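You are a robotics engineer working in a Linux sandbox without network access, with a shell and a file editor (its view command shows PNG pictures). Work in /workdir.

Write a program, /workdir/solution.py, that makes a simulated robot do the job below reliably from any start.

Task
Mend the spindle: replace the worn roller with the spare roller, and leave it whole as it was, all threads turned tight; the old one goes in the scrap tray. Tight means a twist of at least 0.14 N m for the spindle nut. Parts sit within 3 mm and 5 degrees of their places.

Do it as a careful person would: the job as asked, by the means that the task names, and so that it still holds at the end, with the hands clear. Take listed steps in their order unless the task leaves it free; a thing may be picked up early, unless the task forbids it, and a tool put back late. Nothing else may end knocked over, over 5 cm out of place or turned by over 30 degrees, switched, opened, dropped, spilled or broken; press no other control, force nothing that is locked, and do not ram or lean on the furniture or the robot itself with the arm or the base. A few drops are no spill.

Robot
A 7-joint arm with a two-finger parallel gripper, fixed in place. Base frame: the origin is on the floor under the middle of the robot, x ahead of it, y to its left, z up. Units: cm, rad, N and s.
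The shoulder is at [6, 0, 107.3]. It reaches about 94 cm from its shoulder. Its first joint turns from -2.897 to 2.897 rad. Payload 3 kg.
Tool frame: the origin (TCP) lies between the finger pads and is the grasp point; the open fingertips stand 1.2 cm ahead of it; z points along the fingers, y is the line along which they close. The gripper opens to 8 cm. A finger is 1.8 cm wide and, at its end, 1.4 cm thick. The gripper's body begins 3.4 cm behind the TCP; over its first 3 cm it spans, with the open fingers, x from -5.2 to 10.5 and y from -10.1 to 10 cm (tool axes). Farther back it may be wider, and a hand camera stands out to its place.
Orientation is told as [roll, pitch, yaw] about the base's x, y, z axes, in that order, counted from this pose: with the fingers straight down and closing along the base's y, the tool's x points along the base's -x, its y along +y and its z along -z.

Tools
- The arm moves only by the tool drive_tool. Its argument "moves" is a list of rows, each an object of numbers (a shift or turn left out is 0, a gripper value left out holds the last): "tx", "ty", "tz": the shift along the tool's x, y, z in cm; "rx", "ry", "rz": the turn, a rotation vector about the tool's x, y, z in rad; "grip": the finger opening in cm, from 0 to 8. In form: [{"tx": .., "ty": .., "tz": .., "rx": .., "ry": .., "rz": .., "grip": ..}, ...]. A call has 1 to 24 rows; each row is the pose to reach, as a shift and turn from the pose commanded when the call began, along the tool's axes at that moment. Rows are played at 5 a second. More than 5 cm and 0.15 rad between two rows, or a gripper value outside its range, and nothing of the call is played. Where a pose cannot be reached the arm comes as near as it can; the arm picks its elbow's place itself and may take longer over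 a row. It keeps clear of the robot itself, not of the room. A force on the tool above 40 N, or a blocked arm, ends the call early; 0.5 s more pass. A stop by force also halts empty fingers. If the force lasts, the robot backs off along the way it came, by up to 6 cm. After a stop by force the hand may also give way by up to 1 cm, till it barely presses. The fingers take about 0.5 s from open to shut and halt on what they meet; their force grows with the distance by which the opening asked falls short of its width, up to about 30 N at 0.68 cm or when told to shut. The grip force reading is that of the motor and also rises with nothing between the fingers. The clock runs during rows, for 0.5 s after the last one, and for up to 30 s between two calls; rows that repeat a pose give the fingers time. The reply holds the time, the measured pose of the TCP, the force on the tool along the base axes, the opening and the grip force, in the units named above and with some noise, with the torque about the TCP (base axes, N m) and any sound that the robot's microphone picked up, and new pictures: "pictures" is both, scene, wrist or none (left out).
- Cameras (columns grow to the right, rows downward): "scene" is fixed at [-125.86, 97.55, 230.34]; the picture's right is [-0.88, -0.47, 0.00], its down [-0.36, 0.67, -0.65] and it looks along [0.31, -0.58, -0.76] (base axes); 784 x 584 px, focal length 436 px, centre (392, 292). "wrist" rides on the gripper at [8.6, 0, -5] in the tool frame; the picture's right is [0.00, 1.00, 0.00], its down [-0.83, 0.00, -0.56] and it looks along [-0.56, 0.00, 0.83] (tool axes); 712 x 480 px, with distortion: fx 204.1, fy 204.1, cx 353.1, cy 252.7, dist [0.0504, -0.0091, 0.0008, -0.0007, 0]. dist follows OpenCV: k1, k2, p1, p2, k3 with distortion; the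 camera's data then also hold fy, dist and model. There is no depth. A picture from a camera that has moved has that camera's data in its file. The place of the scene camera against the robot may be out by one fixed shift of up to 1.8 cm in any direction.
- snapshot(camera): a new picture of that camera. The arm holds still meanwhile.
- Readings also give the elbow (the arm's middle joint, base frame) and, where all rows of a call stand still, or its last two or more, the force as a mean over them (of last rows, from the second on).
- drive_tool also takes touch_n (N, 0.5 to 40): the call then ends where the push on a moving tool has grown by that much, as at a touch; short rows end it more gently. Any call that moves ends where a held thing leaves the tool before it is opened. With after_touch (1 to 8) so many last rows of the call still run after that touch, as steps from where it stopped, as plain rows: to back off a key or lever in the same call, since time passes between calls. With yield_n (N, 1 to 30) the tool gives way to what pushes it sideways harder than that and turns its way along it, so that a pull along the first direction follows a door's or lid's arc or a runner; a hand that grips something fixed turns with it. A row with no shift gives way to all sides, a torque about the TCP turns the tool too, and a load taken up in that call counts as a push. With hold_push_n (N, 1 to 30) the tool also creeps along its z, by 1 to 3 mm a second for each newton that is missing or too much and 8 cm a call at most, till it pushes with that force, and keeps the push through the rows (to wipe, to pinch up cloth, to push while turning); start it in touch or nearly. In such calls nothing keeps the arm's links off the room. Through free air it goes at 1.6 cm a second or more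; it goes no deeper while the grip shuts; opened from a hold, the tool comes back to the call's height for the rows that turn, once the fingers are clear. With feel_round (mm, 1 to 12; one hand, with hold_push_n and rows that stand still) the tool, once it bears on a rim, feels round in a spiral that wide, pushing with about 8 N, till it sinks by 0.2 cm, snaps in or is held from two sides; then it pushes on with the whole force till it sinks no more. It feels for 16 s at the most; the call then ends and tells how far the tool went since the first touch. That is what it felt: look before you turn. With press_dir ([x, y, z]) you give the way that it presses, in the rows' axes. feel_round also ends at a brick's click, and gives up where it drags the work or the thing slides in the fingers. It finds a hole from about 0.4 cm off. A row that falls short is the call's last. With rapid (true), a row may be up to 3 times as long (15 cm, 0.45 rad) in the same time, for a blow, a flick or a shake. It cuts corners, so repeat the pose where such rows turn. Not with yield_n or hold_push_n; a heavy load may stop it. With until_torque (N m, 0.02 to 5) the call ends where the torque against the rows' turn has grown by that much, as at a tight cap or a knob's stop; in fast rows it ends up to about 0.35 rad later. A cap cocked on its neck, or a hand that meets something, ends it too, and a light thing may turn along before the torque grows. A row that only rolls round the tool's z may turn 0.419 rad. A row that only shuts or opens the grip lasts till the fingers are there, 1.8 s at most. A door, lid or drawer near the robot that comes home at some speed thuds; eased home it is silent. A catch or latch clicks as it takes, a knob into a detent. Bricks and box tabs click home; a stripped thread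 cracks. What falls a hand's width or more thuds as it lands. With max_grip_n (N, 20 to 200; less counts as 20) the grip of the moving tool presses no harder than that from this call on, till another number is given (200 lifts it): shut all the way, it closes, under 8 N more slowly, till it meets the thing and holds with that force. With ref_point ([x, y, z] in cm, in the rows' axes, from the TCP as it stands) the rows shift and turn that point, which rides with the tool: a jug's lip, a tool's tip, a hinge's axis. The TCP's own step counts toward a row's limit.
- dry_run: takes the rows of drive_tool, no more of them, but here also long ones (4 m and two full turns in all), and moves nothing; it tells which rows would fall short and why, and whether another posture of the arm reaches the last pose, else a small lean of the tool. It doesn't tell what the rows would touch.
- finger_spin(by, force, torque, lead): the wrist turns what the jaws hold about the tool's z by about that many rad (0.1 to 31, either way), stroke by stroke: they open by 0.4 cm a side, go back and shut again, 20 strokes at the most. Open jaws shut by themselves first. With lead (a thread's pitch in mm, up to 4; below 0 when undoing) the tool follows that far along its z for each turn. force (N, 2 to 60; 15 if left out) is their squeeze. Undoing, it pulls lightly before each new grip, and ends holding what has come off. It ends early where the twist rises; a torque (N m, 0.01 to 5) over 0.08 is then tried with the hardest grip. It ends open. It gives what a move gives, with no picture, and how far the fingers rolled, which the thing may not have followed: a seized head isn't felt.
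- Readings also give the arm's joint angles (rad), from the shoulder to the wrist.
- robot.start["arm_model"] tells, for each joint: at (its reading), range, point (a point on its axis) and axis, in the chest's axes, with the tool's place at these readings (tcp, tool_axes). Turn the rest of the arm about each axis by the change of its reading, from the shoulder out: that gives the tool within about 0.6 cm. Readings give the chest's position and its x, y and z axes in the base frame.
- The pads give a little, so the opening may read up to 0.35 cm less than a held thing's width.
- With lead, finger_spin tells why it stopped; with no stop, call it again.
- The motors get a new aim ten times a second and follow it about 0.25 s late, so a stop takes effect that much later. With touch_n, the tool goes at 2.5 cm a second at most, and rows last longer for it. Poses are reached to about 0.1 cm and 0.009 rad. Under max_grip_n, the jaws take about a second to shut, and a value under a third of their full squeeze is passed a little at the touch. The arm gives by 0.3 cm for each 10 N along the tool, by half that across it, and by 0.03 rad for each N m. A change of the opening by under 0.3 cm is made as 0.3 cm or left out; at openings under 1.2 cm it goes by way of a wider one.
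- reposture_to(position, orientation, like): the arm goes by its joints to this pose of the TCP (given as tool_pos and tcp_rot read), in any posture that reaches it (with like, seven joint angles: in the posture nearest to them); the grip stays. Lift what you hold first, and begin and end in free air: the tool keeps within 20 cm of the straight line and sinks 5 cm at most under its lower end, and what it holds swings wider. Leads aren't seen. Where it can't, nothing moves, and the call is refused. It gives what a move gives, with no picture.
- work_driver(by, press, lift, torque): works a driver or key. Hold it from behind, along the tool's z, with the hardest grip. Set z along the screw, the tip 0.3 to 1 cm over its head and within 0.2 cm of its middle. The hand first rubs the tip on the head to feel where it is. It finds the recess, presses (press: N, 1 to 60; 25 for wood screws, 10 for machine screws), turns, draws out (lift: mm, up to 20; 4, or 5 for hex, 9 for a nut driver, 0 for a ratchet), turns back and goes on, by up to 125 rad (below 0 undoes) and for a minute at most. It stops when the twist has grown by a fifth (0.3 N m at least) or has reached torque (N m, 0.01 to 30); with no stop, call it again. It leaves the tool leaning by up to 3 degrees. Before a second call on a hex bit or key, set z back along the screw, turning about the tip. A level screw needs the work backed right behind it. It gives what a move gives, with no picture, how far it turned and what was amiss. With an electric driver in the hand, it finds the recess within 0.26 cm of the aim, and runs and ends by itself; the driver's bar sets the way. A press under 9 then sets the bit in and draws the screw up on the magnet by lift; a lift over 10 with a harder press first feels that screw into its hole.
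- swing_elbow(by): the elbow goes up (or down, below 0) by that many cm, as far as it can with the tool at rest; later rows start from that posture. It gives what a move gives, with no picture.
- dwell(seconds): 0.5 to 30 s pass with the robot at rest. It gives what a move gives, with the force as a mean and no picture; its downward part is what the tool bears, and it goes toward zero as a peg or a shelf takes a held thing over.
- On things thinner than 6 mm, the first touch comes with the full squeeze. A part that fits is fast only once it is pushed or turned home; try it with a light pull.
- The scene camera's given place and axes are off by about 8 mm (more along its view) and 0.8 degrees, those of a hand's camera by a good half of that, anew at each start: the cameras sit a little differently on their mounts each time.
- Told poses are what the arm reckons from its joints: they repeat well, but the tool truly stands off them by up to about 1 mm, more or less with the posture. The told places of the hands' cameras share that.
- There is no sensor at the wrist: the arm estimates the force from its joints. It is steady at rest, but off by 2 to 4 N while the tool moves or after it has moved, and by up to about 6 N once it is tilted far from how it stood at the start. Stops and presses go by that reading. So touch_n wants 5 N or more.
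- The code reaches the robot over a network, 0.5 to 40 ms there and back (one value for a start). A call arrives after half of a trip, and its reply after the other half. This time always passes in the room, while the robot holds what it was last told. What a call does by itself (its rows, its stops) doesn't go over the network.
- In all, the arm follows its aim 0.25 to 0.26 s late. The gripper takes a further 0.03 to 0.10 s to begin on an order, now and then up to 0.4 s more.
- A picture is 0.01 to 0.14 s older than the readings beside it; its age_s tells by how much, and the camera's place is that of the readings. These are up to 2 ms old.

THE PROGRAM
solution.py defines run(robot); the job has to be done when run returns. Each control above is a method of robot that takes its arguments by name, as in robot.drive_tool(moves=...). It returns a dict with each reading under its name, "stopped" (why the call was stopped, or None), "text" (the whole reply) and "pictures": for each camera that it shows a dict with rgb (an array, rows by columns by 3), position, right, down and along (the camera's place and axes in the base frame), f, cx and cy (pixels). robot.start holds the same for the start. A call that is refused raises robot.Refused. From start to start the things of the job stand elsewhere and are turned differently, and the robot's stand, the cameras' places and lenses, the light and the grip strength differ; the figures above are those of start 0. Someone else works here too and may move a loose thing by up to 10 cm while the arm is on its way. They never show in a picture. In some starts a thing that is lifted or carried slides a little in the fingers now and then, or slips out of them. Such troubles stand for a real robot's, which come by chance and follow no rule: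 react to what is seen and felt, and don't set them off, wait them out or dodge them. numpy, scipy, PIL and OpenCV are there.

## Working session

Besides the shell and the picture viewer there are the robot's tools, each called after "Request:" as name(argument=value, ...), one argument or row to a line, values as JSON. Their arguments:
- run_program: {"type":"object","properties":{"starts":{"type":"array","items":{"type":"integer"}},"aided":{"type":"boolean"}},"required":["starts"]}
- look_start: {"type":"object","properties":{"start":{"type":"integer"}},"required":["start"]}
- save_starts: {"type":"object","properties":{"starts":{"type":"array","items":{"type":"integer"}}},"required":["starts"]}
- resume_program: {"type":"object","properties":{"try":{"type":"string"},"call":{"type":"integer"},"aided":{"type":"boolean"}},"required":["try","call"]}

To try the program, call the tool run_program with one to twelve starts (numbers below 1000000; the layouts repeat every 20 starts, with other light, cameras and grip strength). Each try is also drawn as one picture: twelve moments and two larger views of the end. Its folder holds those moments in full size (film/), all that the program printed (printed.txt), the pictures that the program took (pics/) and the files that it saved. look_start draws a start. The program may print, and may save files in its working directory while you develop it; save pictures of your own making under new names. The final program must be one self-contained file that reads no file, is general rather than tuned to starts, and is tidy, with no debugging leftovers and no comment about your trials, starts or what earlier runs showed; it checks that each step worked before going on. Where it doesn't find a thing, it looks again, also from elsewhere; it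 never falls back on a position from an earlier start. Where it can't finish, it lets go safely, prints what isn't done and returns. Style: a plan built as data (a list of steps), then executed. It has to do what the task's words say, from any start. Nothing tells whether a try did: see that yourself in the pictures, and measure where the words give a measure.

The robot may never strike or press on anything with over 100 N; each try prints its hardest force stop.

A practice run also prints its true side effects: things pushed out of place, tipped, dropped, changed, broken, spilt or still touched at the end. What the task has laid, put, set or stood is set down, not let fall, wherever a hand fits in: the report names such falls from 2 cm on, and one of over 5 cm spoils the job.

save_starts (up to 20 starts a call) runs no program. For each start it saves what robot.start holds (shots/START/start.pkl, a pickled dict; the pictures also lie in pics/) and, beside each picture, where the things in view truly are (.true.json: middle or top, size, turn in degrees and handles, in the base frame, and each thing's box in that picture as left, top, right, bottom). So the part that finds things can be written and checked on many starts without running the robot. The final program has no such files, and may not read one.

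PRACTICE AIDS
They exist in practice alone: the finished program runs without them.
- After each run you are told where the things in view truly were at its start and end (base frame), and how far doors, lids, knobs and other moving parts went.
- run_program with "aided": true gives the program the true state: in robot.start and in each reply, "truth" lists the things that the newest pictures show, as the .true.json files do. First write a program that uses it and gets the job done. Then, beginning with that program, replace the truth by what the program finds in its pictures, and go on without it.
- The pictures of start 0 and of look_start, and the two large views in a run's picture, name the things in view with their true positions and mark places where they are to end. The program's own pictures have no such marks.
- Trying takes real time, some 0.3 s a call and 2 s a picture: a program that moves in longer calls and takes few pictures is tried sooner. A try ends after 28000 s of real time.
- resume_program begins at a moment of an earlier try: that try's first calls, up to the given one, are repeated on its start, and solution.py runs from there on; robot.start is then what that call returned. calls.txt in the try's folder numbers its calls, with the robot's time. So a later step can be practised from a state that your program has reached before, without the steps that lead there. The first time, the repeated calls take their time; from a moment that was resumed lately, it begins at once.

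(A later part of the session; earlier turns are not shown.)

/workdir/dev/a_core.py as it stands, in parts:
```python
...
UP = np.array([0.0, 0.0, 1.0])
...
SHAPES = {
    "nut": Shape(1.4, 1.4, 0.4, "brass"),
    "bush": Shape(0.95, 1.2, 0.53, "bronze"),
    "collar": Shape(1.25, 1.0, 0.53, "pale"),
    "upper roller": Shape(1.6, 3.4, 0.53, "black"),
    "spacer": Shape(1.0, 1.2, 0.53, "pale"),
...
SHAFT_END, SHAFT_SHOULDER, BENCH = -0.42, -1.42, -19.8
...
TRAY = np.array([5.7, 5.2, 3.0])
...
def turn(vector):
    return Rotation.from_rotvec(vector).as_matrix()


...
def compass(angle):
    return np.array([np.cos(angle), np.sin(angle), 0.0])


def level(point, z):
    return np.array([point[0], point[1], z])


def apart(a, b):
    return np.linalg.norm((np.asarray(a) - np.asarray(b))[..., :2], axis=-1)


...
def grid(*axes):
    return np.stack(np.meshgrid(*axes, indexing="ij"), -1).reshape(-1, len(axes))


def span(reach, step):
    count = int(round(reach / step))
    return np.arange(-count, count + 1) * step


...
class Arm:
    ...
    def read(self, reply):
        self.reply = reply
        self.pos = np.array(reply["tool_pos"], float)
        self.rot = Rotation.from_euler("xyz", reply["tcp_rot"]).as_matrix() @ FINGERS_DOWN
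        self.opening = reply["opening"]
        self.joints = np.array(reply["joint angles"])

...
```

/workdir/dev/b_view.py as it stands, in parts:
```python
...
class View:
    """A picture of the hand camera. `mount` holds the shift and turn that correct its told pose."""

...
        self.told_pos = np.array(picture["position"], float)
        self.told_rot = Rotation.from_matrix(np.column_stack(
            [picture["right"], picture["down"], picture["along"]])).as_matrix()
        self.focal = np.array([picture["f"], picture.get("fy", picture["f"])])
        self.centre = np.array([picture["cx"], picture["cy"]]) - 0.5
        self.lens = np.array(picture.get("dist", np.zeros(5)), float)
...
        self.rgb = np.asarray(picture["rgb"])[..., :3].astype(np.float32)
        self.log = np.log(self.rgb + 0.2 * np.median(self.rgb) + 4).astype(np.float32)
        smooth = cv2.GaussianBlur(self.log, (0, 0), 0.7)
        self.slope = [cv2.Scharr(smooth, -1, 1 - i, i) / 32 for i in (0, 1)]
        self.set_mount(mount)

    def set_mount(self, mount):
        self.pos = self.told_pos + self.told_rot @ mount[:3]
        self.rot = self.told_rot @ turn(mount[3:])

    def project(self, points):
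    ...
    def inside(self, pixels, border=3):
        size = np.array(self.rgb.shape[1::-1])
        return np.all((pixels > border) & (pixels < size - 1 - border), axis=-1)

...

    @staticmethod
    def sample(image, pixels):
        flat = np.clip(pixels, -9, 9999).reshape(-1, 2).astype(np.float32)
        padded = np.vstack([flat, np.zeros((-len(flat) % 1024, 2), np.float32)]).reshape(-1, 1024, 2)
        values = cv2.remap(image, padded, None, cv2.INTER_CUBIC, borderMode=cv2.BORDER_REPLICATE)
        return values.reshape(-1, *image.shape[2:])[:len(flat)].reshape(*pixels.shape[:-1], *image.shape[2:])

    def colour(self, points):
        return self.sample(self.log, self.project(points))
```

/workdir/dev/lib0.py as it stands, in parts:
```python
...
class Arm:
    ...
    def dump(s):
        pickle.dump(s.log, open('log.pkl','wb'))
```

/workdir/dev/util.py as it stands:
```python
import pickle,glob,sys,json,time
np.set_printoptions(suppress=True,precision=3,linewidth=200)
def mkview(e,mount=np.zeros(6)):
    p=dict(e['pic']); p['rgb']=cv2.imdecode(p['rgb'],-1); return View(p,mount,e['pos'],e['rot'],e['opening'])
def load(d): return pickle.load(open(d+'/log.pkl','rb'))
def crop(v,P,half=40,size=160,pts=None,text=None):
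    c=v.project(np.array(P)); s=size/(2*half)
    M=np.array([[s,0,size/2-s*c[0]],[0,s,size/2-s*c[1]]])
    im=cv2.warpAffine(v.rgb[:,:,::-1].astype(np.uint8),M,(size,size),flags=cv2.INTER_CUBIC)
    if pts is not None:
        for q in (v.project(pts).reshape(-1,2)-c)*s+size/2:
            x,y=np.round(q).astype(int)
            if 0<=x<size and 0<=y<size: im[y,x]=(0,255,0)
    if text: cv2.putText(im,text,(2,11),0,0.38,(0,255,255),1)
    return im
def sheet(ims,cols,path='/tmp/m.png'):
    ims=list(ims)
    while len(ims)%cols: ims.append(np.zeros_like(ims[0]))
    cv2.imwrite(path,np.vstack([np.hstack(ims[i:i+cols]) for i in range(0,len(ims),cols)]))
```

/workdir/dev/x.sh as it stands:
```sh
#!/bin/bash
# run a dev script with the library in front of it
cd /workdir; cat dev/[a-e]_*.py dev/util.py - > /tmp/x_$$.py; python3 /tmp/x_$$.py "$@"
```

View /tmp/m.png

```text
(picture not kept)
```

```bash
cd /workdir; cat > dev/c_fit.py <<'EOF'


def outline(view, shape, feet, axis):
    """Points, tangents and shares of the edges that a part shows, for many feet at once."""
    eye = view.pos - feet
    rise = np.sum(eye * axis, -1, keepdims=True)
    near = eye - rise * axis
    away = np.linalg.norm(near, axis=-1, keepdims=True) + 1e-6
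    near = near / away
    side = np.cross(axis, near)
    limb = np.arccos(np.minimum(shape.radius / away, 1.0))
    one = np.ones_like(limb)
    top, base = rise > shape.height, rise < 0
    whole, half = np.arange(-11.5, 12) / 12, np.arange(-4.5, 5) / 5
    arcs = [(shape.radius, shape.height * ~base, np.where(top | base, np.pi, limb) * whole, 1.0),
            (shape.bore, shape.height * ~base, np.pi * (top | base) * whole[::2], 2.0),
            (shape.radius, shape.height * base, limb * half, 0.7)]
    points, tangents = [], []
    for radius, height, angles, share in arcs:
        cos, sin = np.cos(angles)[..., None], np.sin(angles)[..., None]
        points.append((feet + height * axis)[:, None] + radius * (cos * near[:, None] + sin * side[:, None]))
        tangents.append(share * radius * (angles[:, 1] - angles[:, 0])[:, None, None]
                        * (cos * side[:, None] - sin * near[:, None]))
    for sign in (-1, 1):
        rim = feet + shape.radius * (np.cos(limb) * near + sign * np.sin(limb) * side)
        points.append(rim[:, None] + (np.arange(0.5, 5) / 5 * shape.height)[:, None] * (one * axis)[:, None])
        tangents.append(np.repeat(((limb > 0) * axis)[:, None] * shape.height / 5, 5, axis=1))
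    return np.concatenate(points, 1), np.concatenate(tangents, 1)


def edge_score(view, shape, feet, axis=UP):
    """How well the picture's edges run along a part's outline: about 0 for none, 1 for all."""
    points, tangents = outline(view, shape, feet, axis)
    pixels = view.project(points)
    along = (view.project(points + 0.01 * tangents) - pixels) * 100
    length = np.linalg.norm(along, axis=-1)
    along /= length[..., None] + 1e-9
    gx, gy = (view.sample(slope, pixels) for slope in view.slope)
    across = np.linalg.norm(gx * along[..., 1:] - gy * along[..., :1], axis=-1)
    astray = np.linalg.norm(gx * along[..., :1] + gy * along[..., 1:], axis=-1)
    strength = (across - astray) / (across + astray + 0.12)
    weight = length * view.inside(pixels) * ~view.hidden(points)
    return np.sum(weight * strength, 1) / (weight.sum(1) + 0.2 * length.sum(1) + 1e-9) * 1.2


def climb(score, start, ways, reach, step, finest=0.01):
    """The best point on a grid round `start`, refined on finer and finer grids."""
    ways = np.atleast_2d(ways)
    while True:
        points = start + grid(*[span(r, step) for r in np.broadcast_to(reach, len(ways))]) @ ways
        scores = np.concatenate([score(points[i:i + 4000]) for i in range(0, len(points), 4000)])
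        start = points[np.argmax(scores)]
        if step <= finest:
            return start, scores.max()
        reach, step = 1.5 * step, step / 2
EOF
python3 - <<'EOF'
import re
p='/workdir/dev/b_view.py'
s=open(p).read()
s=s.replace("def __init__(self, picture, mount, tool_pos, tool_rot):","def __init__(self, picture, mount, tool_pos, tool_rot, opening):")
s=s.replace("self.tool_pos, self.tool_rot = tool_pos, tool_rot","self.tool_pos, self.tool_rot, self.opening = tool_pos, tool_rot, opening")
s=s.replace('''    @staticmethod
    def sample''','''    def hidden(self, points):
        """Whether the fingers or the palm stand between the camera and these points."""
        eye = (self.pos - self.tool_pos) @ self.tool_rot
        sight = (points - self.tool_pos) @ self.tool_rot - eye
        share = (1.05 - eye[0]) / np.minimum(sight[..., 0], -1e-3)
        y, z = np.abs(eye[1] + share * sight[..., 1]), eye[2] + share * sight[..., 2]
        inner = self.opening / 2 - 0.1 - (self.opening / 2) * 0.2 * (share < 0.8)
        finger = (y > inner) & (y < self.opening / 2 + 1.7 + np.maximum(-z, 0) * 1.2) & (z < 1.45)
        return (share < 1) & (finger | (z < -2.8))

    @staticmethod
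    def sample''')
open(p,'w').write(s)
p='/workdir/dev/util.py'
s=open(p).read()
s=s.replace("View(p,mount,e['pos'],e['rot'])","View(p,mount,e['pos'],e['rot'],e['opening'])")
open(p,'w').write(s)
EOF
dev/x.sh <<'EOF'
ims=[]
FLAT=np.eye(3)[:2]
for d in sorted(glob.glob('runs/010_*')):
    D=load(d); n=D['n']; V=[mkview(e) for e in D['log'][4:]]
    sh=SHAPES['nut']; t0=time.time(); out=[]
    for v in V:
        f,s=climb(lambda F:edge_score(v,sh,F),n-1.4*UP,FLAT,1.8,0.06)
        out.append(s)
        ims.append(crop(v,f+1.2*UP,45,160,outline(v,sh,f[None],UP)[0],f'{s:.2f}'))
    print(d,np.array(out),time.time()-t0)
sheet(ims,9)
EOF
```

```text
runs/010_start0 [0.467 0.44  0.416 0.479 0.36  0.49  0.458 0.536 0.598] 0.684999942779541
runs/010_start11 [0.437 0.455 0.307 0.519 0.393 0.471 0.468 0.529 0.564] 0.6161179542541504
runs/010_start13 [0.47  0.332 0.303 0.408 0.387 0.456 0.512 0.577 0.565] 0.6146767139434814
runs/010_start15 [0.451 0.427 0.401 0.458 0.42  0.461 0.467 0.532 0.527] 0.6217076778411865
runs/010_start16 [0.51  0.41  0.408 0.527 0.444 0.477 0.475 0.569 0.577] 0.6161191463470459
runs/010_start2 [0.471 0.443 0.428 0.514 0.458 0.521 0.479 0.58  0.555] 0.621304988861084
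runs/010_start4 [0.478 0.452 0.43  0.467 0.366 0.453 0.483 0.582 0.563] 0.6551766395568848
runs/010_start6 [0.497 0.509 0.487 0.465 0.376 0.519 0.473 0.609 0.605] 0.626521110534668
runs/010_start7 [0.476 0.438 0.382 0.446 0.393 0.477 0.435 0.552 0.566] 0.6025121212005615
runs/010_start9 [0.502 0.4   0.396 0.501 0.446 0.416 0.452 0.569 0.573] 0.6068999767303467
```

View /tmp/m.png

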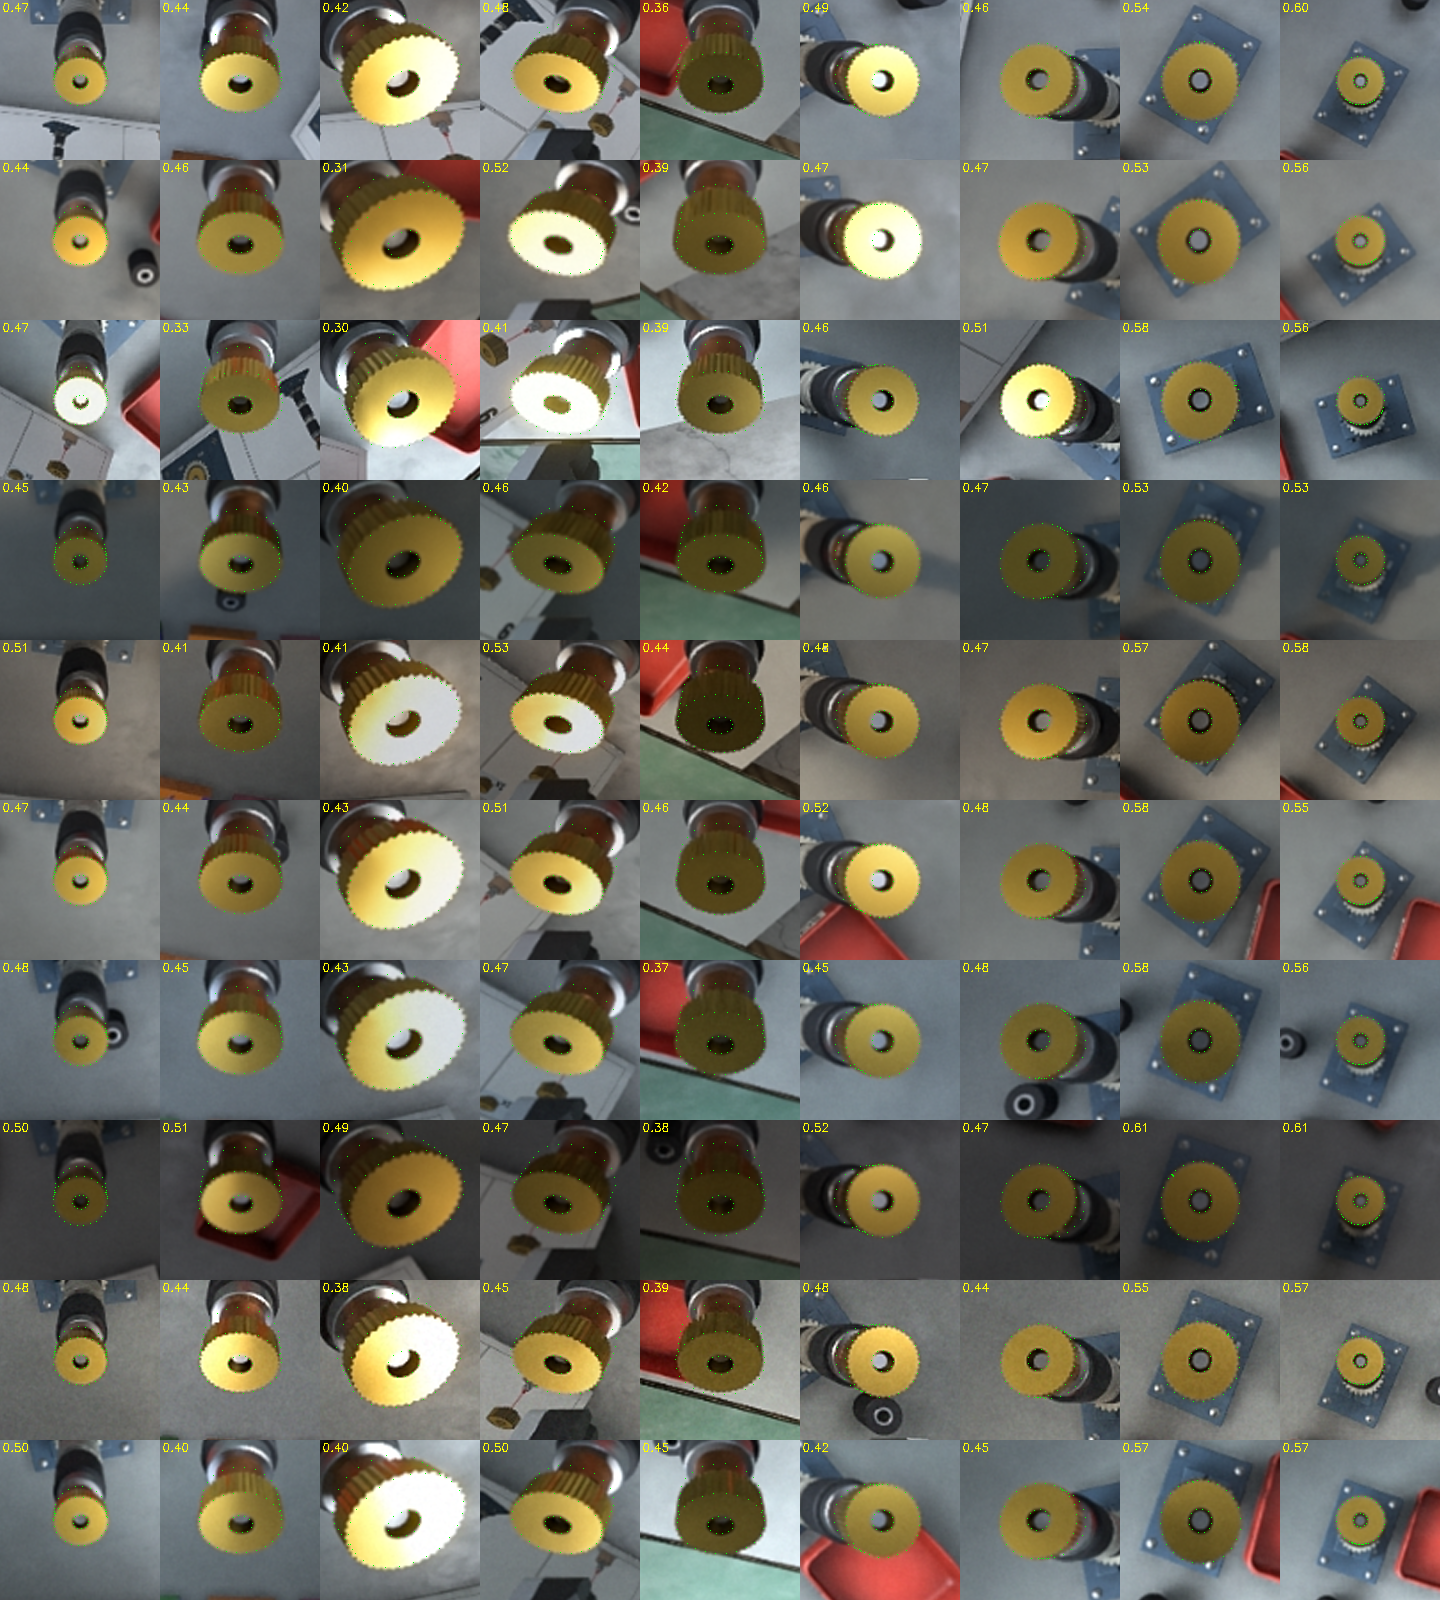

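```bash
cd /workdir; dev/x.sh <<'EOF'
FLAT=np.eye(3)[:2]
import dataclasses
def calib(V,foot,sh,free=False):
    mount=np.zeros(6); f0=V[0].focal.copy(); c0=V[0].centre.copy(); ex=np.zeros(3)
    for reach in (1.8,0.3,0.15):
        px=[]
        for v in V:
            f,s=climb(lambda F:edge_score(v,sh,F),foot,FLAT,reach,0.06,0.004)
            px.append(v.project(f+1.4*UP))
        def res(x):
            for v in V:
                v.set_mount(x[:6]); 
                if free: v.focal=f0*(1+x[9]); 
            return np.r_[np.concatenate([v.project(x[6:9]+1.4*UP)-p for v,p in zip(V,px)])/0.5,x[:3]/0.6,x[3:6]/0.012,x[9:]/0.02]
        r=least_squares(res,np.r_[mount,foot,ex],loss='soft_l1',x_scale=[1,1,1,.05,.05,.05,1,1,1,.01,.01,.01]); e=res(r.x)
        mount,foot,ex=r.x[:6],r.x[6:9],r.x[9:]
    return mount,foot,e[:2*len(V)]*0.5,ex
M={}
for free in (False,True):
  for d in sorted(glob.glob('runs/010_*')):
    D=load(d); n=D['n']; V=[mkview(e) for e in D['log'][4:]]
    m,f,e,ex=calib(V,n-1.4*UP+[0.5,-0.4,0.5],dataclasses.replace(SHAPES['nut'],radius=1.37),free)
    T={t['name']:t for x in D['log'] for t in x['truth']}
    sp=level(T['spare roller']['centre'],f[2]-18.4)
    errs=[]
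    for v in V:
        if v.inside(v.project(sp),20) and not v.hidden(sp):
            g,s=climb(lambda F:edge_score(v,SHAPES['spare roller'],F),sp,FLAT,1.0,0.08); errs.append(apart(g,sp))
    print(d[-7:],'mount',m[:3].round(2),np.degrees(m[3:]).round(2),'err',(f+1.4*UP-n).round(3),'rms px',e.std().round(2),ex[0].round(4),'spare',np.array(errs).round(2))
    if not free: M[d]=(m,f)
pickle.dump(M,open('dev/mounts.pkl','wb'))
EOF
```

```text
_start0 mount [ 0.04 -0.06 -0.42] [-0.19 -0.25 -0.13] err [-0.011 -0.005  0.107] rms px 0.17 0.0 spare [0.05 0.98 0.05 0.04 0.05 0.08 0.05 0.11 0.07]
start11 mount [ 0.06 -0.11  0.59] [ 0.07  0.03 -0.23] err [0.015 0.042 0.117] rms px 0.19 0.0 spare [0.03 0.05 1.6  0.07 0.04 0.03 0.03 0.07]
start13 mount [ 0.58  0.19 -0.45] [ 0.08 -0.02  0.41] err [0.066 0.028 0.038] rms px 0.65 0.0 spare [0.1  0.14 0.11 0.28 0.28 0.43]
start15 mount [ 0.39 -0.47  0.16] [ 0.3  -0.08  0.09] err [-0.004 -0.027  0.079] rms px 0.17 0.0 spare [0.11 0.13 0.11 0.1  0.06 0.09 0.09 0.09]
start16 mount [ 0.51 -0.55  0.11] [ 0.04 -0.01 -0.21] err [0.032 0.002 0.101] rms px 0.19 0.0 spare [0.06 0.14 0.01 0.13 0.12 0.1  0.15 0.11]
_start2 mount [0.26 0.16 0.17] [ 0.17 -0.28  0.13] err [-0.073 -0.003  0.062] rms px 0.17 0.0 spare [0.26 1.32 0.22 0.22 0.03 0.06 0.11 0.07 0.06]
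_start4 mount [0.29 0.15 0.33] [-0.06 -0.52 -0.16] err [-0.118  0.062  0.039] rms px 0.29 0.0 spare [0.23 0.24 1.22 0.2  0.11 0.16 0.15 0.14 0.2 ]
_start6 mount [-0.08  0.31 -0.23] [ 0.07 -0.06  0.63] err [-0.002 -0.029  0.123] rms px 0.24 0.0 spare [0.04 0.04 0.09 0.08 0.03 0.16 0.04 0.08 0.21]
_start7 mount [ 0.41  0.14 -0.5 ] [0.02 0.05 0.27] err [-0.039  0.016  0.189] rms px 0.24 0.0 spare [0.08 0.07 0.11 0.01 0.11 0.1  0.12 0.11 0.09]
_start9 mount [-0.23 -0.19  0.45] [-0.25  0.   -0.13] err [-0.098  0.054 -0.061] rms px 0.24 0.0 spare [0.18 0.22 0.18 0.13 0.17 0.21 0.14 0.18 0.17]
_start0 mount [ 0.02 -0.05 -0.47] [-0.16 -0.21 -0.16] err [-0.015 -0.005  0.121] rms px 0.15 0.0021 spare [0.08 1.02 0.07 0.04 0.05 0.08 0.08 0.11 0.06]
start11 mount [ 0.06 -0.12  0.6 ] [ 0.04  0.03 -0.23] err [0.015 0.043 0.112] rms px 0.2 -0.0006 spare [0.04 0.05 1.59 0.06 0.04 0.03 0.02 0.07]
start13 mount [ 0.57  0.2  -0.62] [0.14 0.01 0.38] err [0.059 0.03  0.042] rms px 0.65 0.0141 spare [0.15 0.12 0.14 0.37 0.36 0.55]
start15 mount [ 0.38 -0.47  0.17] [ 0.31 -0.05  0.07] err [-0.006 -0.03   0.081] rms px 0.18 -0.0012 spare [0.1  0.14 0.11 0.09 0.1  0.07 0.11 0.13]
start16 mount [ 0.52 -0.53  0.06] [ 0.12 -0.05 -0.2 ] err [0.026 0.002 0.111] rms px 0.2 0.0041 spare [0.04 0.18 0.01 0.14 0.19 0.1  0.2  0.12]
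_start2 mount [0.25 0.16 0.16] [ 0.16 -0.23  0.11] err [-0.074 -0.002  0.06 ] rms px 0.15 0.0 spare [0.27 0.17 0.23 0.23 0.03 0.04 0.11 0.08 0.06]
_start4 mount [0.28 0.17 0.22] [ 0.   -0.5  -0.17] err [-0.118  0.066  0.041] rms px 0.29 0.0095 spare [0.22 0.23 0.98 0.17 0.13 0.17 0.19 0.09 0.21]
_start6 mount [-0.06  0.29 -0.17] [ 0.02 -0.1   0.64] err [-0.001 -0.026  0.108] rms px 0.24 -0.0042 spare [0.03 0.04 0.07 0.07 0.01 0.18 0.05 0.12 0.08]
_start7 mount [ 0.41  0.13 -0.44] [-0.01  0.04  0.3 ] err [-0.04   0.014  0.183] rms px 0.25 -0.0043 spare [0.06 0.05 0.1  0.01 0.1  0.06 0.11 0.09 0.08]
_start9 mount [-0.23 -0.17  0.36] [-0.19  0.03 -0.18] err [-0.106  0.051 -0.048] rms px 0.2 0.0081 spare [0.15 0.19 0.14 0.13 0.13 0.19 0.08 0.11 0.12]
```

```bash
cd /workdir; cat > dev/d_find.py <<'EOF'


def brightness(colour):
    return colour.mean(-1)


def warmth(colour):
    return (colour[..., 0] + colour[..., 1]) / 2 - colour[..., 2]


def redness(colour):
    return colour[..., 0] - (colour[..., 1] + colour[..., 2]) / 2


def spindle_score(view, tops):
    """How much the picture looks like the whole spindle, with its nut's top at these points."""
    near = (view.pos - tops) * [1, 1, 0]
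    near /= np.linalg.norm(near, axis=1, keepdims=True) + 1e-6
    side = np.cross(UP, near)
    places = np.array([(0.9, 0, -0.3), (1.6, 0, -5.5), (1.6, 0, -10.2), (1.6, 0, -14.7), (3.2, 0, -19.3),
                       (0, 3.2, -5.3), (0, -3.2, -5.3), (0, 3.2, 0), (0, -3.2, 0)])
    points = tops[:, None] + places[:, :1] * near[:, None] + places[:, 1:2] * side[:, None] + places[:, 2:] * UP
    pixels = view.project(points)
    nut, upper, worn, lower, plate, left, right, *beside = view.sample(view.log, pixels).swapaxes(0, 1)
    cues = [(warmth(nut) - np.maximum(*map(warmth, beside))) / 0.4,
            (np.minimum(brightness(left), brightness(right)) - brightness(upper)) / 0.4,
            brightness(worn - upper) / 0.4, brightness(worn - lower) / 0.4,
            (plate[:, 2] - plate[:, 0] - worn[:, 2] + worn[:, 0]) / 0.25]
    cues = np.clip(cues, -0.5, 1.0)
    seen = view.inside(pixels[:, :5]).all(1) & ~view.hidden(points[:, :5]).any(1)
    return seen * ((cues.mean(0) + cues.min(0)) / 2 - 0.25)


def find_spindle(views, shoulder):
    """The likeliest place of the nut's top, and the number of pictures that agree on it."""
    tops = grid(span(90, 0.8), span(90, 0.8), [0.0])
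    tops = tops[(apart(tops, 0 * UP) > 35) & (apart(tops, 0 * UP) < 90)] + level(shoulder, 0)

    def score(points):
        return sum(spindle_score(view, points) for view in views)

    found = []
    for z in np.arange(78, 106, 1.5):
        scores = score(tops + z * UP)
        found.append((scores.max(), tops[np.argmax(scores)] + z * UP))
    found.sort(key=lambda item: -item[0])
    top, _ = max((climb(score, top, np.eye(3), 1.5, 0.3, 0.3) for _, top in found[:5]), key=lambda item: item[1])
    return top, sum(spindle_score(view, top[None])[0] > 0.25 for view in views)
EOF
dev/x.sh <<'EOF'
for d in sorted(glob.glob('runs/010_*')):
    D=load(d); n=D['n']; V=[mkview(e) for e in D['log'][:4]]; sh=np.array([6,0,107.3])
    t0=time.time(); s=d[-7:]
    for sub in ([1],[0,1],[0,1,2],[0,1,2,3]):
        top,c=find_spindle([V[i] for i in sub],sh); s+=f' | {np.round(top-n,1)} {c}'
    print(s,np.array([spindle_score(v,top[None])[0] for v in V]).round(2),round(time.time()-t0))
EOF
```

```text
_start0 | [ 19.4 -25.9   2.5] 1 | [ 19.1 -26.2   3.1] 1 | [-0.2  6.  -9.8] 1 | [ 0.1  0.9 -2.3] 2 [-0.   -0.    0.75  0.75] 9
start11 | [-0.9  5.6 -6.8] 1 | [-0.3 -0.4  0.4] 2 | [-0.3  0.2 -0.2] 3 | [-0.3  0.2 -0.2] 4 [0.75 0.75 0.75 0.75] 9
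start13 | [  4.1  11.7 -10.4] 1 | [  4.1  11.7 -10.4] 1 | [ 0.1  0.5 -1.1] 2 | [ 0.2 -0.7 -0.5] 3 [-0.    0.75  0.75  0.75] 9
start15 | [10.1 -8.  -8.6] 1 | [10.1 -8.  -8.6] 1 | [ 2.9 -2.2 -2.3] 2 | [ 0.  -0.   0.7] 3 [-0.    0.75  0.75  0.75] 9
start16 | [10.5  3.7 -7.1] 1 | [10.5  3.7 -7.1] 1 | [ 5.7  2.6 -3.8] 2 | [-0.4  0.3  0.7] 3 [-0.    0.75  0.75  0.75] 9
_start2 | [-8.5  9.9 -9.5] 1 | [-8.5  9.9 -9.5] 1 | [-3.1  4.5 -4.4] 2 | [-1.   0.7 -0.8] 3 [-0.    0.75  0.75  0.75] 9
_start4 | [ 9.5  1.8 -9.8] 1 | [ 9.5  1.8 -9.8] 1 | [ 2.3  1.9 -2.3] 2 | [-1.7  0.   0.7] 3 [-0.    0.75  0.75  0.75] 10
_start6 | [ 1.9  8.6 -9.8] 1 | [ 0.5  1.9 -2.6] 2 | [-0.8  0.6 -0.8] 3 | [-0.8  0.6 -0.8] 3 [0.75 0.75 0.75 0.  ] 9
_start7 | [  3.9 -11.4 -10.1] 1 | [ 0.7 -5.4 -3.8] 2 | [-0.7 -1.7 -0.8] 3 | [-1.1 -1.3 -0.2] 4 [0.75 0.75 0.75 0.75] 8
_start9 | [ 10.4 -31.6  10.6] 1 | [ 10.4 -31.6  10.6] 1 | [-2.6  6.8 -5.3] 1 | [-1.1  0.6  0.7] 2 [-0.   -0.    0.75  0.75] 8
```

```bash
cd /workdir; dev/x.sh <<'EOF'
M=pickle.load(open('dev/mounts.pkl','rb'))
ims=[];ims2=[]
for d in sorted(glob.glob('runs/010_*')):
    D=load(d); m,f=M[d]; V=[mkview(e,m) for e in D['log']]
    top=f+1.4*UP; ax=span(36,0.25); N=len(ax)
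    P=(grid(ax,ax,[BENCH])+top).reshape(N,N,3)
    S=[];G=[]
    for v in V:
        px=v.project(P); ok=v.inside(px)&~v.hidden(P)
        ray=v.pos-P; ok&=ray[...,2]>0.4*np.linalg.norm(ray,axis=-1)
        c=v.sample(v.log,px); c-=np.median(c[ok&(apart(P,top)<18)],0) if (ok&(apart(P,top)<18)).sum()>500 else np.nan
        S.append(np.where(ok[...,None],c,np.nan))
    import warnings; warnings.simplefilter('ignore')
    S=np.array(S); med=np.nanmedian(S,0); 
    ims.append(np.clip(np.nan_to_num(med)*110+128,0,255).astype(np.uint8)[:,:,::-1].copy())
    # consistent slope
    g=np.array([np.stack(np.gradient(ndimage.gaussian_filter(s,(1,1,0)),axis=(0,1)),-1) for s in S])
    gm=np.nanmedian(g,0); e=np.sqrt((np.nan_to_num(gm)**2).sum((-1,-2)))
    ims2.append(np.repeat(np.clip(e*5000,0,255).astype(np.uint8)[...,None],3,2))
    cv2.putText(ims[-1],d[-7:],(2,12),0,0.45,(0,255,255),1)
sheet(ims[:5]+ims2[:5]+ims[5:]+ims2[5:],5)
EOF
```

```text
(no output)
```

View /tmp/m.png

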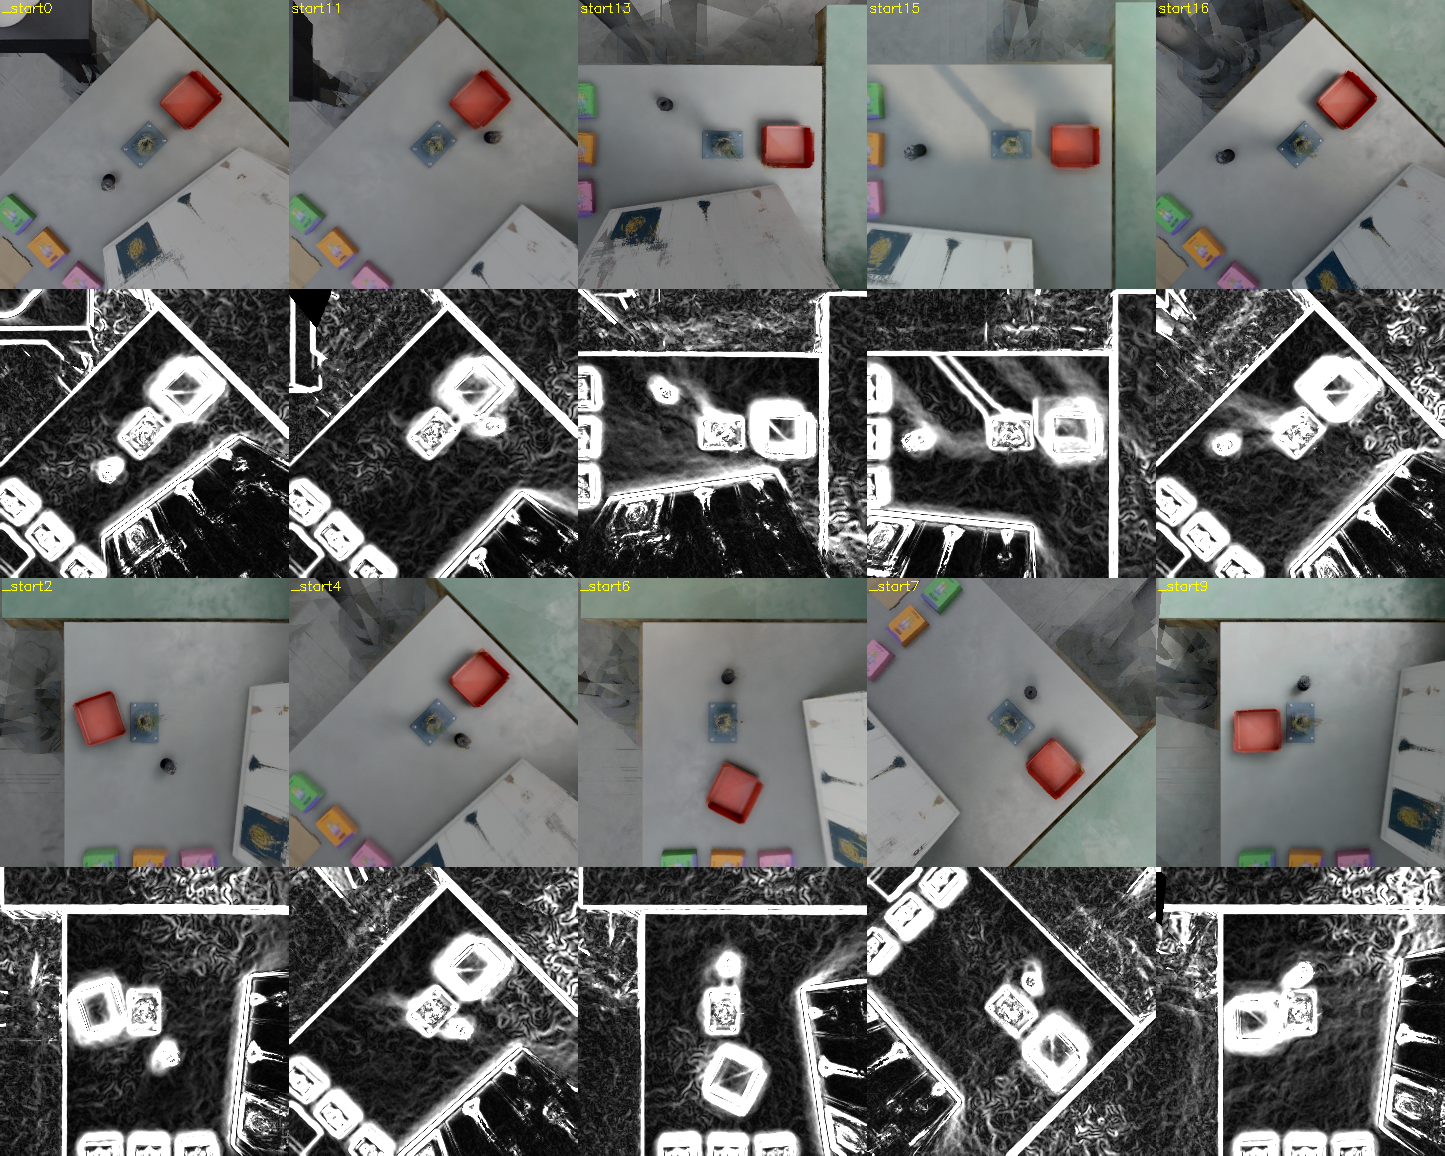

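```bash
cd /workdir; python3 - <<'EOF'
p='/workdir/dev/d_find.py'
s=open(p).read()
s=s.replace("    cues = np.clip(cues, -0.5, 1.0)\n","    cues = np.tanh(cues)\n")
s+='''

def calibrate(views, top, reach):
    """The camera's true mount and the nut's top, from the nut's outline in several pictures."""
    nut, mount = SHAPES["nut"], views[0].mount
    for window in (reach, 0.2):
        marks = []
        for view in views:
            view.set_mount(mount)
            across = np.linalg.svd((top - view.pos)[None])[2][1:]
            foot, score = climb(lambda feet: edge_score(view, nut, feet), top - nut.height * UP,
                                across, window, 0.07, 0.005)
            if score > 0.2:
                marks.append((view, view.project(foot + nut.height * UP)))

        def misses(guess):
            for view in views:
                view.set_mount(guess[:6])
            seen = [(view.project(guess[6:]) - pixel) / 0.4 for view, pixel in marks]
            return np.concatenate([*seen, guess[:3] / 0.6, guess[3:6] / 0.012, (guess[6:] - top) / 5])

        fit = least_squares(misses, np.r_[mount, top], loss="soft_l1", x_scale=[1] * 3 + [0.05] * 3 + [1] * 3)
        mount, top = fit.x[:6], fit.x[6:]
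    agreeing = np.linalg.norm(misses(fit.x)[:-9].reshape(-1, 2), axis=1) < 4
    return mount, top, int(agreeing.sum())


def roughness(views, points):
    """The edges that all pictures agree on, for a square grid of points in one plane."""
    slopes = []
    for view in views:
        pixels, ray = view.project(points), view.pos - points
        seen = view.inside(pixels) & ~view.hidden(points) & (ray[..., 2] > 0.4 * np.linalg.norm(ray, axis=-1))
        image = np.where(seen[..., None], view.sample(view.log, pixels), np.nan)
        slopes.append(np.stack(np.gradient(ndimage.gaussian_filter(image, (1, 1, 0)), axis=(0, 1)), -1))
    return np.linalg.norm(np.ma.median(np.ma.masked_invalid(slopes), axis=0).filled(0), axis=2)


def far_border(slopes, offsets, bearing):
    """The strongest long straight edge behind the spindle, as its normal and its distance."""
    best = []
    for angle in bearing + span(1.1, 0.015):
        normal = compass(angle)
        strength = np.tanh(slopes @ np.abs(normal[:2]) / np.abs(normal[:2]).sum() / 0.06)
        sums = np.histogram(offsets @ normal, np.arange(7, 34, 0.5), weights=strength)[0]
        best.append((sums.max(), angle, 7 + 0.5 * np.argmax(sums > 0.7 * sums.max())))
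    _, angle, distance = max(best)
    return compass(angle), distance


def tray_score(view, poses, bench):
    """How well a red box at these poses (x, y, 10 * yaw) covers the red in a picture."""
    edge = np.linspace(-0.8, 0.8, 6)
    ring = np.concatenate([grid(edge, [-1, 1]), grid([-1, 1], edge)]) * TRAY[:2]
    outward = np.concatenate([grid(0 * edge, [-1, 1]), grid([-1, 1], 0 * edge)])
    local = np.array([[np.column_stack([ring + outward * (gap - inset), np.full(len(ring), bench + z)])
                       for inset, z in ((0.0, TRAY[2]), (0.4, 0.0))] for gap in (-0.4, 0.4)])
    points = np.einsum("nij,abcj->nabci", turn(poses[:, 2:] / 10 * UP), local)
    points[..., :2] += poses[:, None, None, None, :2]
    pixels = view.project(points)
    red = np.clip((redness(view.sample(view.log, pixels) - view.grey) - 0.15) / 0.3, 0, 1)
    red = np.where(view.inside(pixels) & ~view.hidden(points), red, 0.5)
    return red[:, 0].min(1).mean(1) - red[:, 1].min(1).mean(1)


def find_tray(views, centre, reach):
    """The middle of the tray's base, its yaw, and how well it fits."""
    spots = centre + grid(span(reach, 1.0), span(reach, 1.0), [1.5])
    disc = grid(span(3.6, 1.8), span(3.6, 1.8), [0.0])
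    red = 0
    for view in views:
        points = spots[:, None] + disc
        seen = view.inside(view.project(points)) & ~view.hidden(points)
        red = red + np.sum(seen * (redness(view.colour(points) - view.grey) > 0.3), 1)
    spot = spots[np.argmax(ndimage.uniform_filter(red.reshape(2 * round(reach) + 1, -1).astype(float), 3))]
    pose, score = climb(lambda poses: np.mean([tray_score(view, poses, centre[2]) for view in views], 0),
                        np.r_[spot[:2], 0.0], np.eye(3), (3, 3, 16), 1.0, 0.1)
    return level(pose, centre[2]), pose[2] / 10, score


def colour_score(view, shape, feet, axis=UP):
    """Whether a part at these places has its proper colour: from -1 for no to 1 for yes."""
    middle = feet + axis * shape.height / 2
    ring = np.array([compass(angle) for angle in np.arange(12) * np.pi / 6])
    body = view.colour(middle[:, None] + ring * 0.8 * min(shape.radius, 0.55 * shape.height + 0.4))
    around = view.colour(middle[:, None] + ring * (shape.radius + shape.height / 2 + 0.8))
    colour = np.median(body, 1) - np.median(around, 1)
    warm, dark = np.tanh((warmth(colour) - 0.15) / 0.1), np.tanh((-brightness(colour) - 0.25) / 0.2)
    return {"brass": warm, "bronze": warm, "black": np.minimum(dark, -warm), "pale": -warm}[shape.colour]


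def part_score(views, shape, feet, axis=UP):
    return np.mean([edge_score(view, shape, feet, axis) + 0.1 * colour_score(view, shape, feet, axis)
                    for view in views], 0)
'''
open(p,'w').write(s)
p='/workdir/dev/b_view.py'
s=open(p).read()
s=s.replace("    def set_mount(self, mount):\n","    def set_mount(self, mount):\n        self.mount = mount\n")
s=s.replace("        smooth = cv2","        self.grey = np.median(self.log, axis=(0, 1))\n        smooth = cv2")
open(p,'w').write(s)
EOF
sed -i 's/"nut": Shape(1.4, 1.4/"nut": Shape(1.37, 1.4/' dev/a_core.py
dev/x.sh <<'EOF'
ims=[]
for d in sorted(glob.glob('runs/010_*')):
    D=load(d); n=D['n']; V=[mkview(e) for e in D['log']]; sh=np.array([6,0,107.3])
    T={(t['name'],'top' in t):t for x in D['log'] for t in x['truth']}
    t0=time.time()
    top,c=find_spindle(V[:4],sh); s=f'{d[-7:]} {np.round(top-n,1)} {c}'
    S=[v for v in V[:4] if spindle_score(v,top[None])[0]>0.2]
    m,top,c=calibrate(S,top,2.0); s+=f' | {np.round(top-n,1)} {c}'
    m,top,c=calibrate(S+V[4:5],top,1.5); s+=f' | {np.round(top-n,1)} {c}'
    m,top,c=calibrate(S+V[4:],top,1.2); s+=f' | {np.round(top-n,2)} {c}/{len(S)+9}'
    for v in V: v.set_mount(m)
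    ax=span(36,0.25); N=len(ax); O=grid(ax,ax,[BENCH]).reshape(N,N,3)
    R=roughness(V,O+top); nrm,dist=far_border(R.reshape(-1,2),O.reshape(-1,3),np.arctan2(top[1],top[0]-6))
    c,yaw,sc=find_tray(V[4:],top+BENCH*UP,30); tt=T['scrap tray',False]
    s+=f' tray {np.round(c-tt["centre"],1)[:2]} {(np.degrees(yaw)-tt["yaw"]+90)%180-90:.0f} {sc:.2f} '
    s+=str(np.array([(lambda r:(apart(r[0],tt['centre']),r[2]))(find_tray([v],c,12)) for v in V[9:]]).round(2).tolist())
    print(s,round(time.time()-t0))
    e=np.linalg.norm(R,axis=-1)
    im=np.repeat(np.clip(e*2000,0,255).astype(np.uint8)[...,None],3,2); im[e>0.04,0]=0; im[np.abs(O@nrm-dist)<0.2]=(0,0,255); ims.append(im)
sheet(ims,5)
EOF
```

```text
_start0 [ 1.   1.8 -2.9] 2 | [ 0.2  0.2 -0.2] 2 | [ 0.1  0.1 -0. ] 3 | [-0.01 -0.    0.11] 11/11 tray [-0.1 -0.7] 88 0.44 [[0.19, 0.9], [0.47, 0.46], [0.19, 0.5], [0.3, 0.9]] 6
start11 [ 0.  -0.3  0.4] 4 | [-0.  -0.4  0.8] 4 | [-1.4 -1.1  3.6] 4 | [0.02 0.04 0.11] 13/13 tray [0.5 0.2] -90 0.49 [[0.12, 1.0], [0.26, 0.56], [0.27, 0.56], [0.08, 0.9]] 6
start13 [ 0.3 -0.6 -0.8] 3 | [ 0.7 -0.1 -0.6] 3 | [ 0.1 -0.1 -0.5] 4 | [0.05 0.03 0.03] 11/12 tray [-0.1 -0.2] 0 0.76 [[0.25, 1.0], [0.22, 0.35], [0.11, 0.68], [0.23, 0.98]] 5
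start15 [ 1.2  0.2 -0.5] 3 | [ 0.5 -0.2  0.4] 3 | [ 0.2 -0.1  0.5] 4 | [-0.   -0.03  0.09] 12/12 tray [-0.1 -0.2] -0 0.84 [[0.22, 0.94], [0.34, 0.81], [0.29, 0.73], [0.42, 1.0]] 6
start16 [ 1.3  1.4 -1.1] 3 | [0.8 0.2 0.3] 3 | [0.3 0.4 0.3] 4 | [ 0.03 -0.    0.09] 12/12 tray [ 0.4 -0. ] 89 0.52 [[0.35, 0.96], [0.69, 0.59], [0.33, 0.67], [0.35, 0.98]] 5
_start2 [0.5 0.5 0.1] 3 | [-0.  -0.5  0.3] 3 | [ 0.1 -0.   0.1] 4 | [-0.07  0.01  0.04] 12/12 tray [0.  0.1] -0 0.83 [[0.11, 0.58], [0.11, 0.92], [0.29, 0.68], [0.12, 0.98]] 5
_start4 [ 0.4 -0.3  0.4] 3 | [-0.8 -0.5  0.5] 3 | [-0.2  0.   0.2] 4 | [-0.12  0.06  0.04] 12/12 tray [-0.1 -0.1] 0 0.79 [[0.15, 0.93], [0.27, 0.71], [0.46, 0.58], [0.23, 1.0]] 5
_start6 [ 0.1  1.4 -1.7] 3 | [-0.4 -0.3 -0.2] 3 | [-0.3 -0.1 -0.2] 4 | [-0.01 -0.03  0.13] 12/12 tray [-0.1 -0.1] -0 0.90 [[0.17, 0.99], [0.34, 1.0], [0.21, 1.0], [0.11, 0.99]] 5
_start7 [-0.9 -1.4 -0.2] 4 | [ 0.  -0.5 -0.5] 4 | [-0.1 -0.1 -0.3] 5 | [-0.04  0.02  0.2 ] 13/13 tray [-0.5  0.2] 90 0.46 [[0.29, 0.9], [0.22, 0.6], [0.95, 0.44], [0.27, 1.0]] 6
_start9 [ 0.2  2.3 -1.4] 2 | [-0.2 -0.3  0.5] 2 | [-0.3  0.   0.4] 3 | [-0.1   0.05 -0.05] 11/11 tray [-0.1  0. ] 0 0.87 [[0.29, 0.62], [0.16, 1.0], [0.17, 0.83], [0.11, 1.0]] 5
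```

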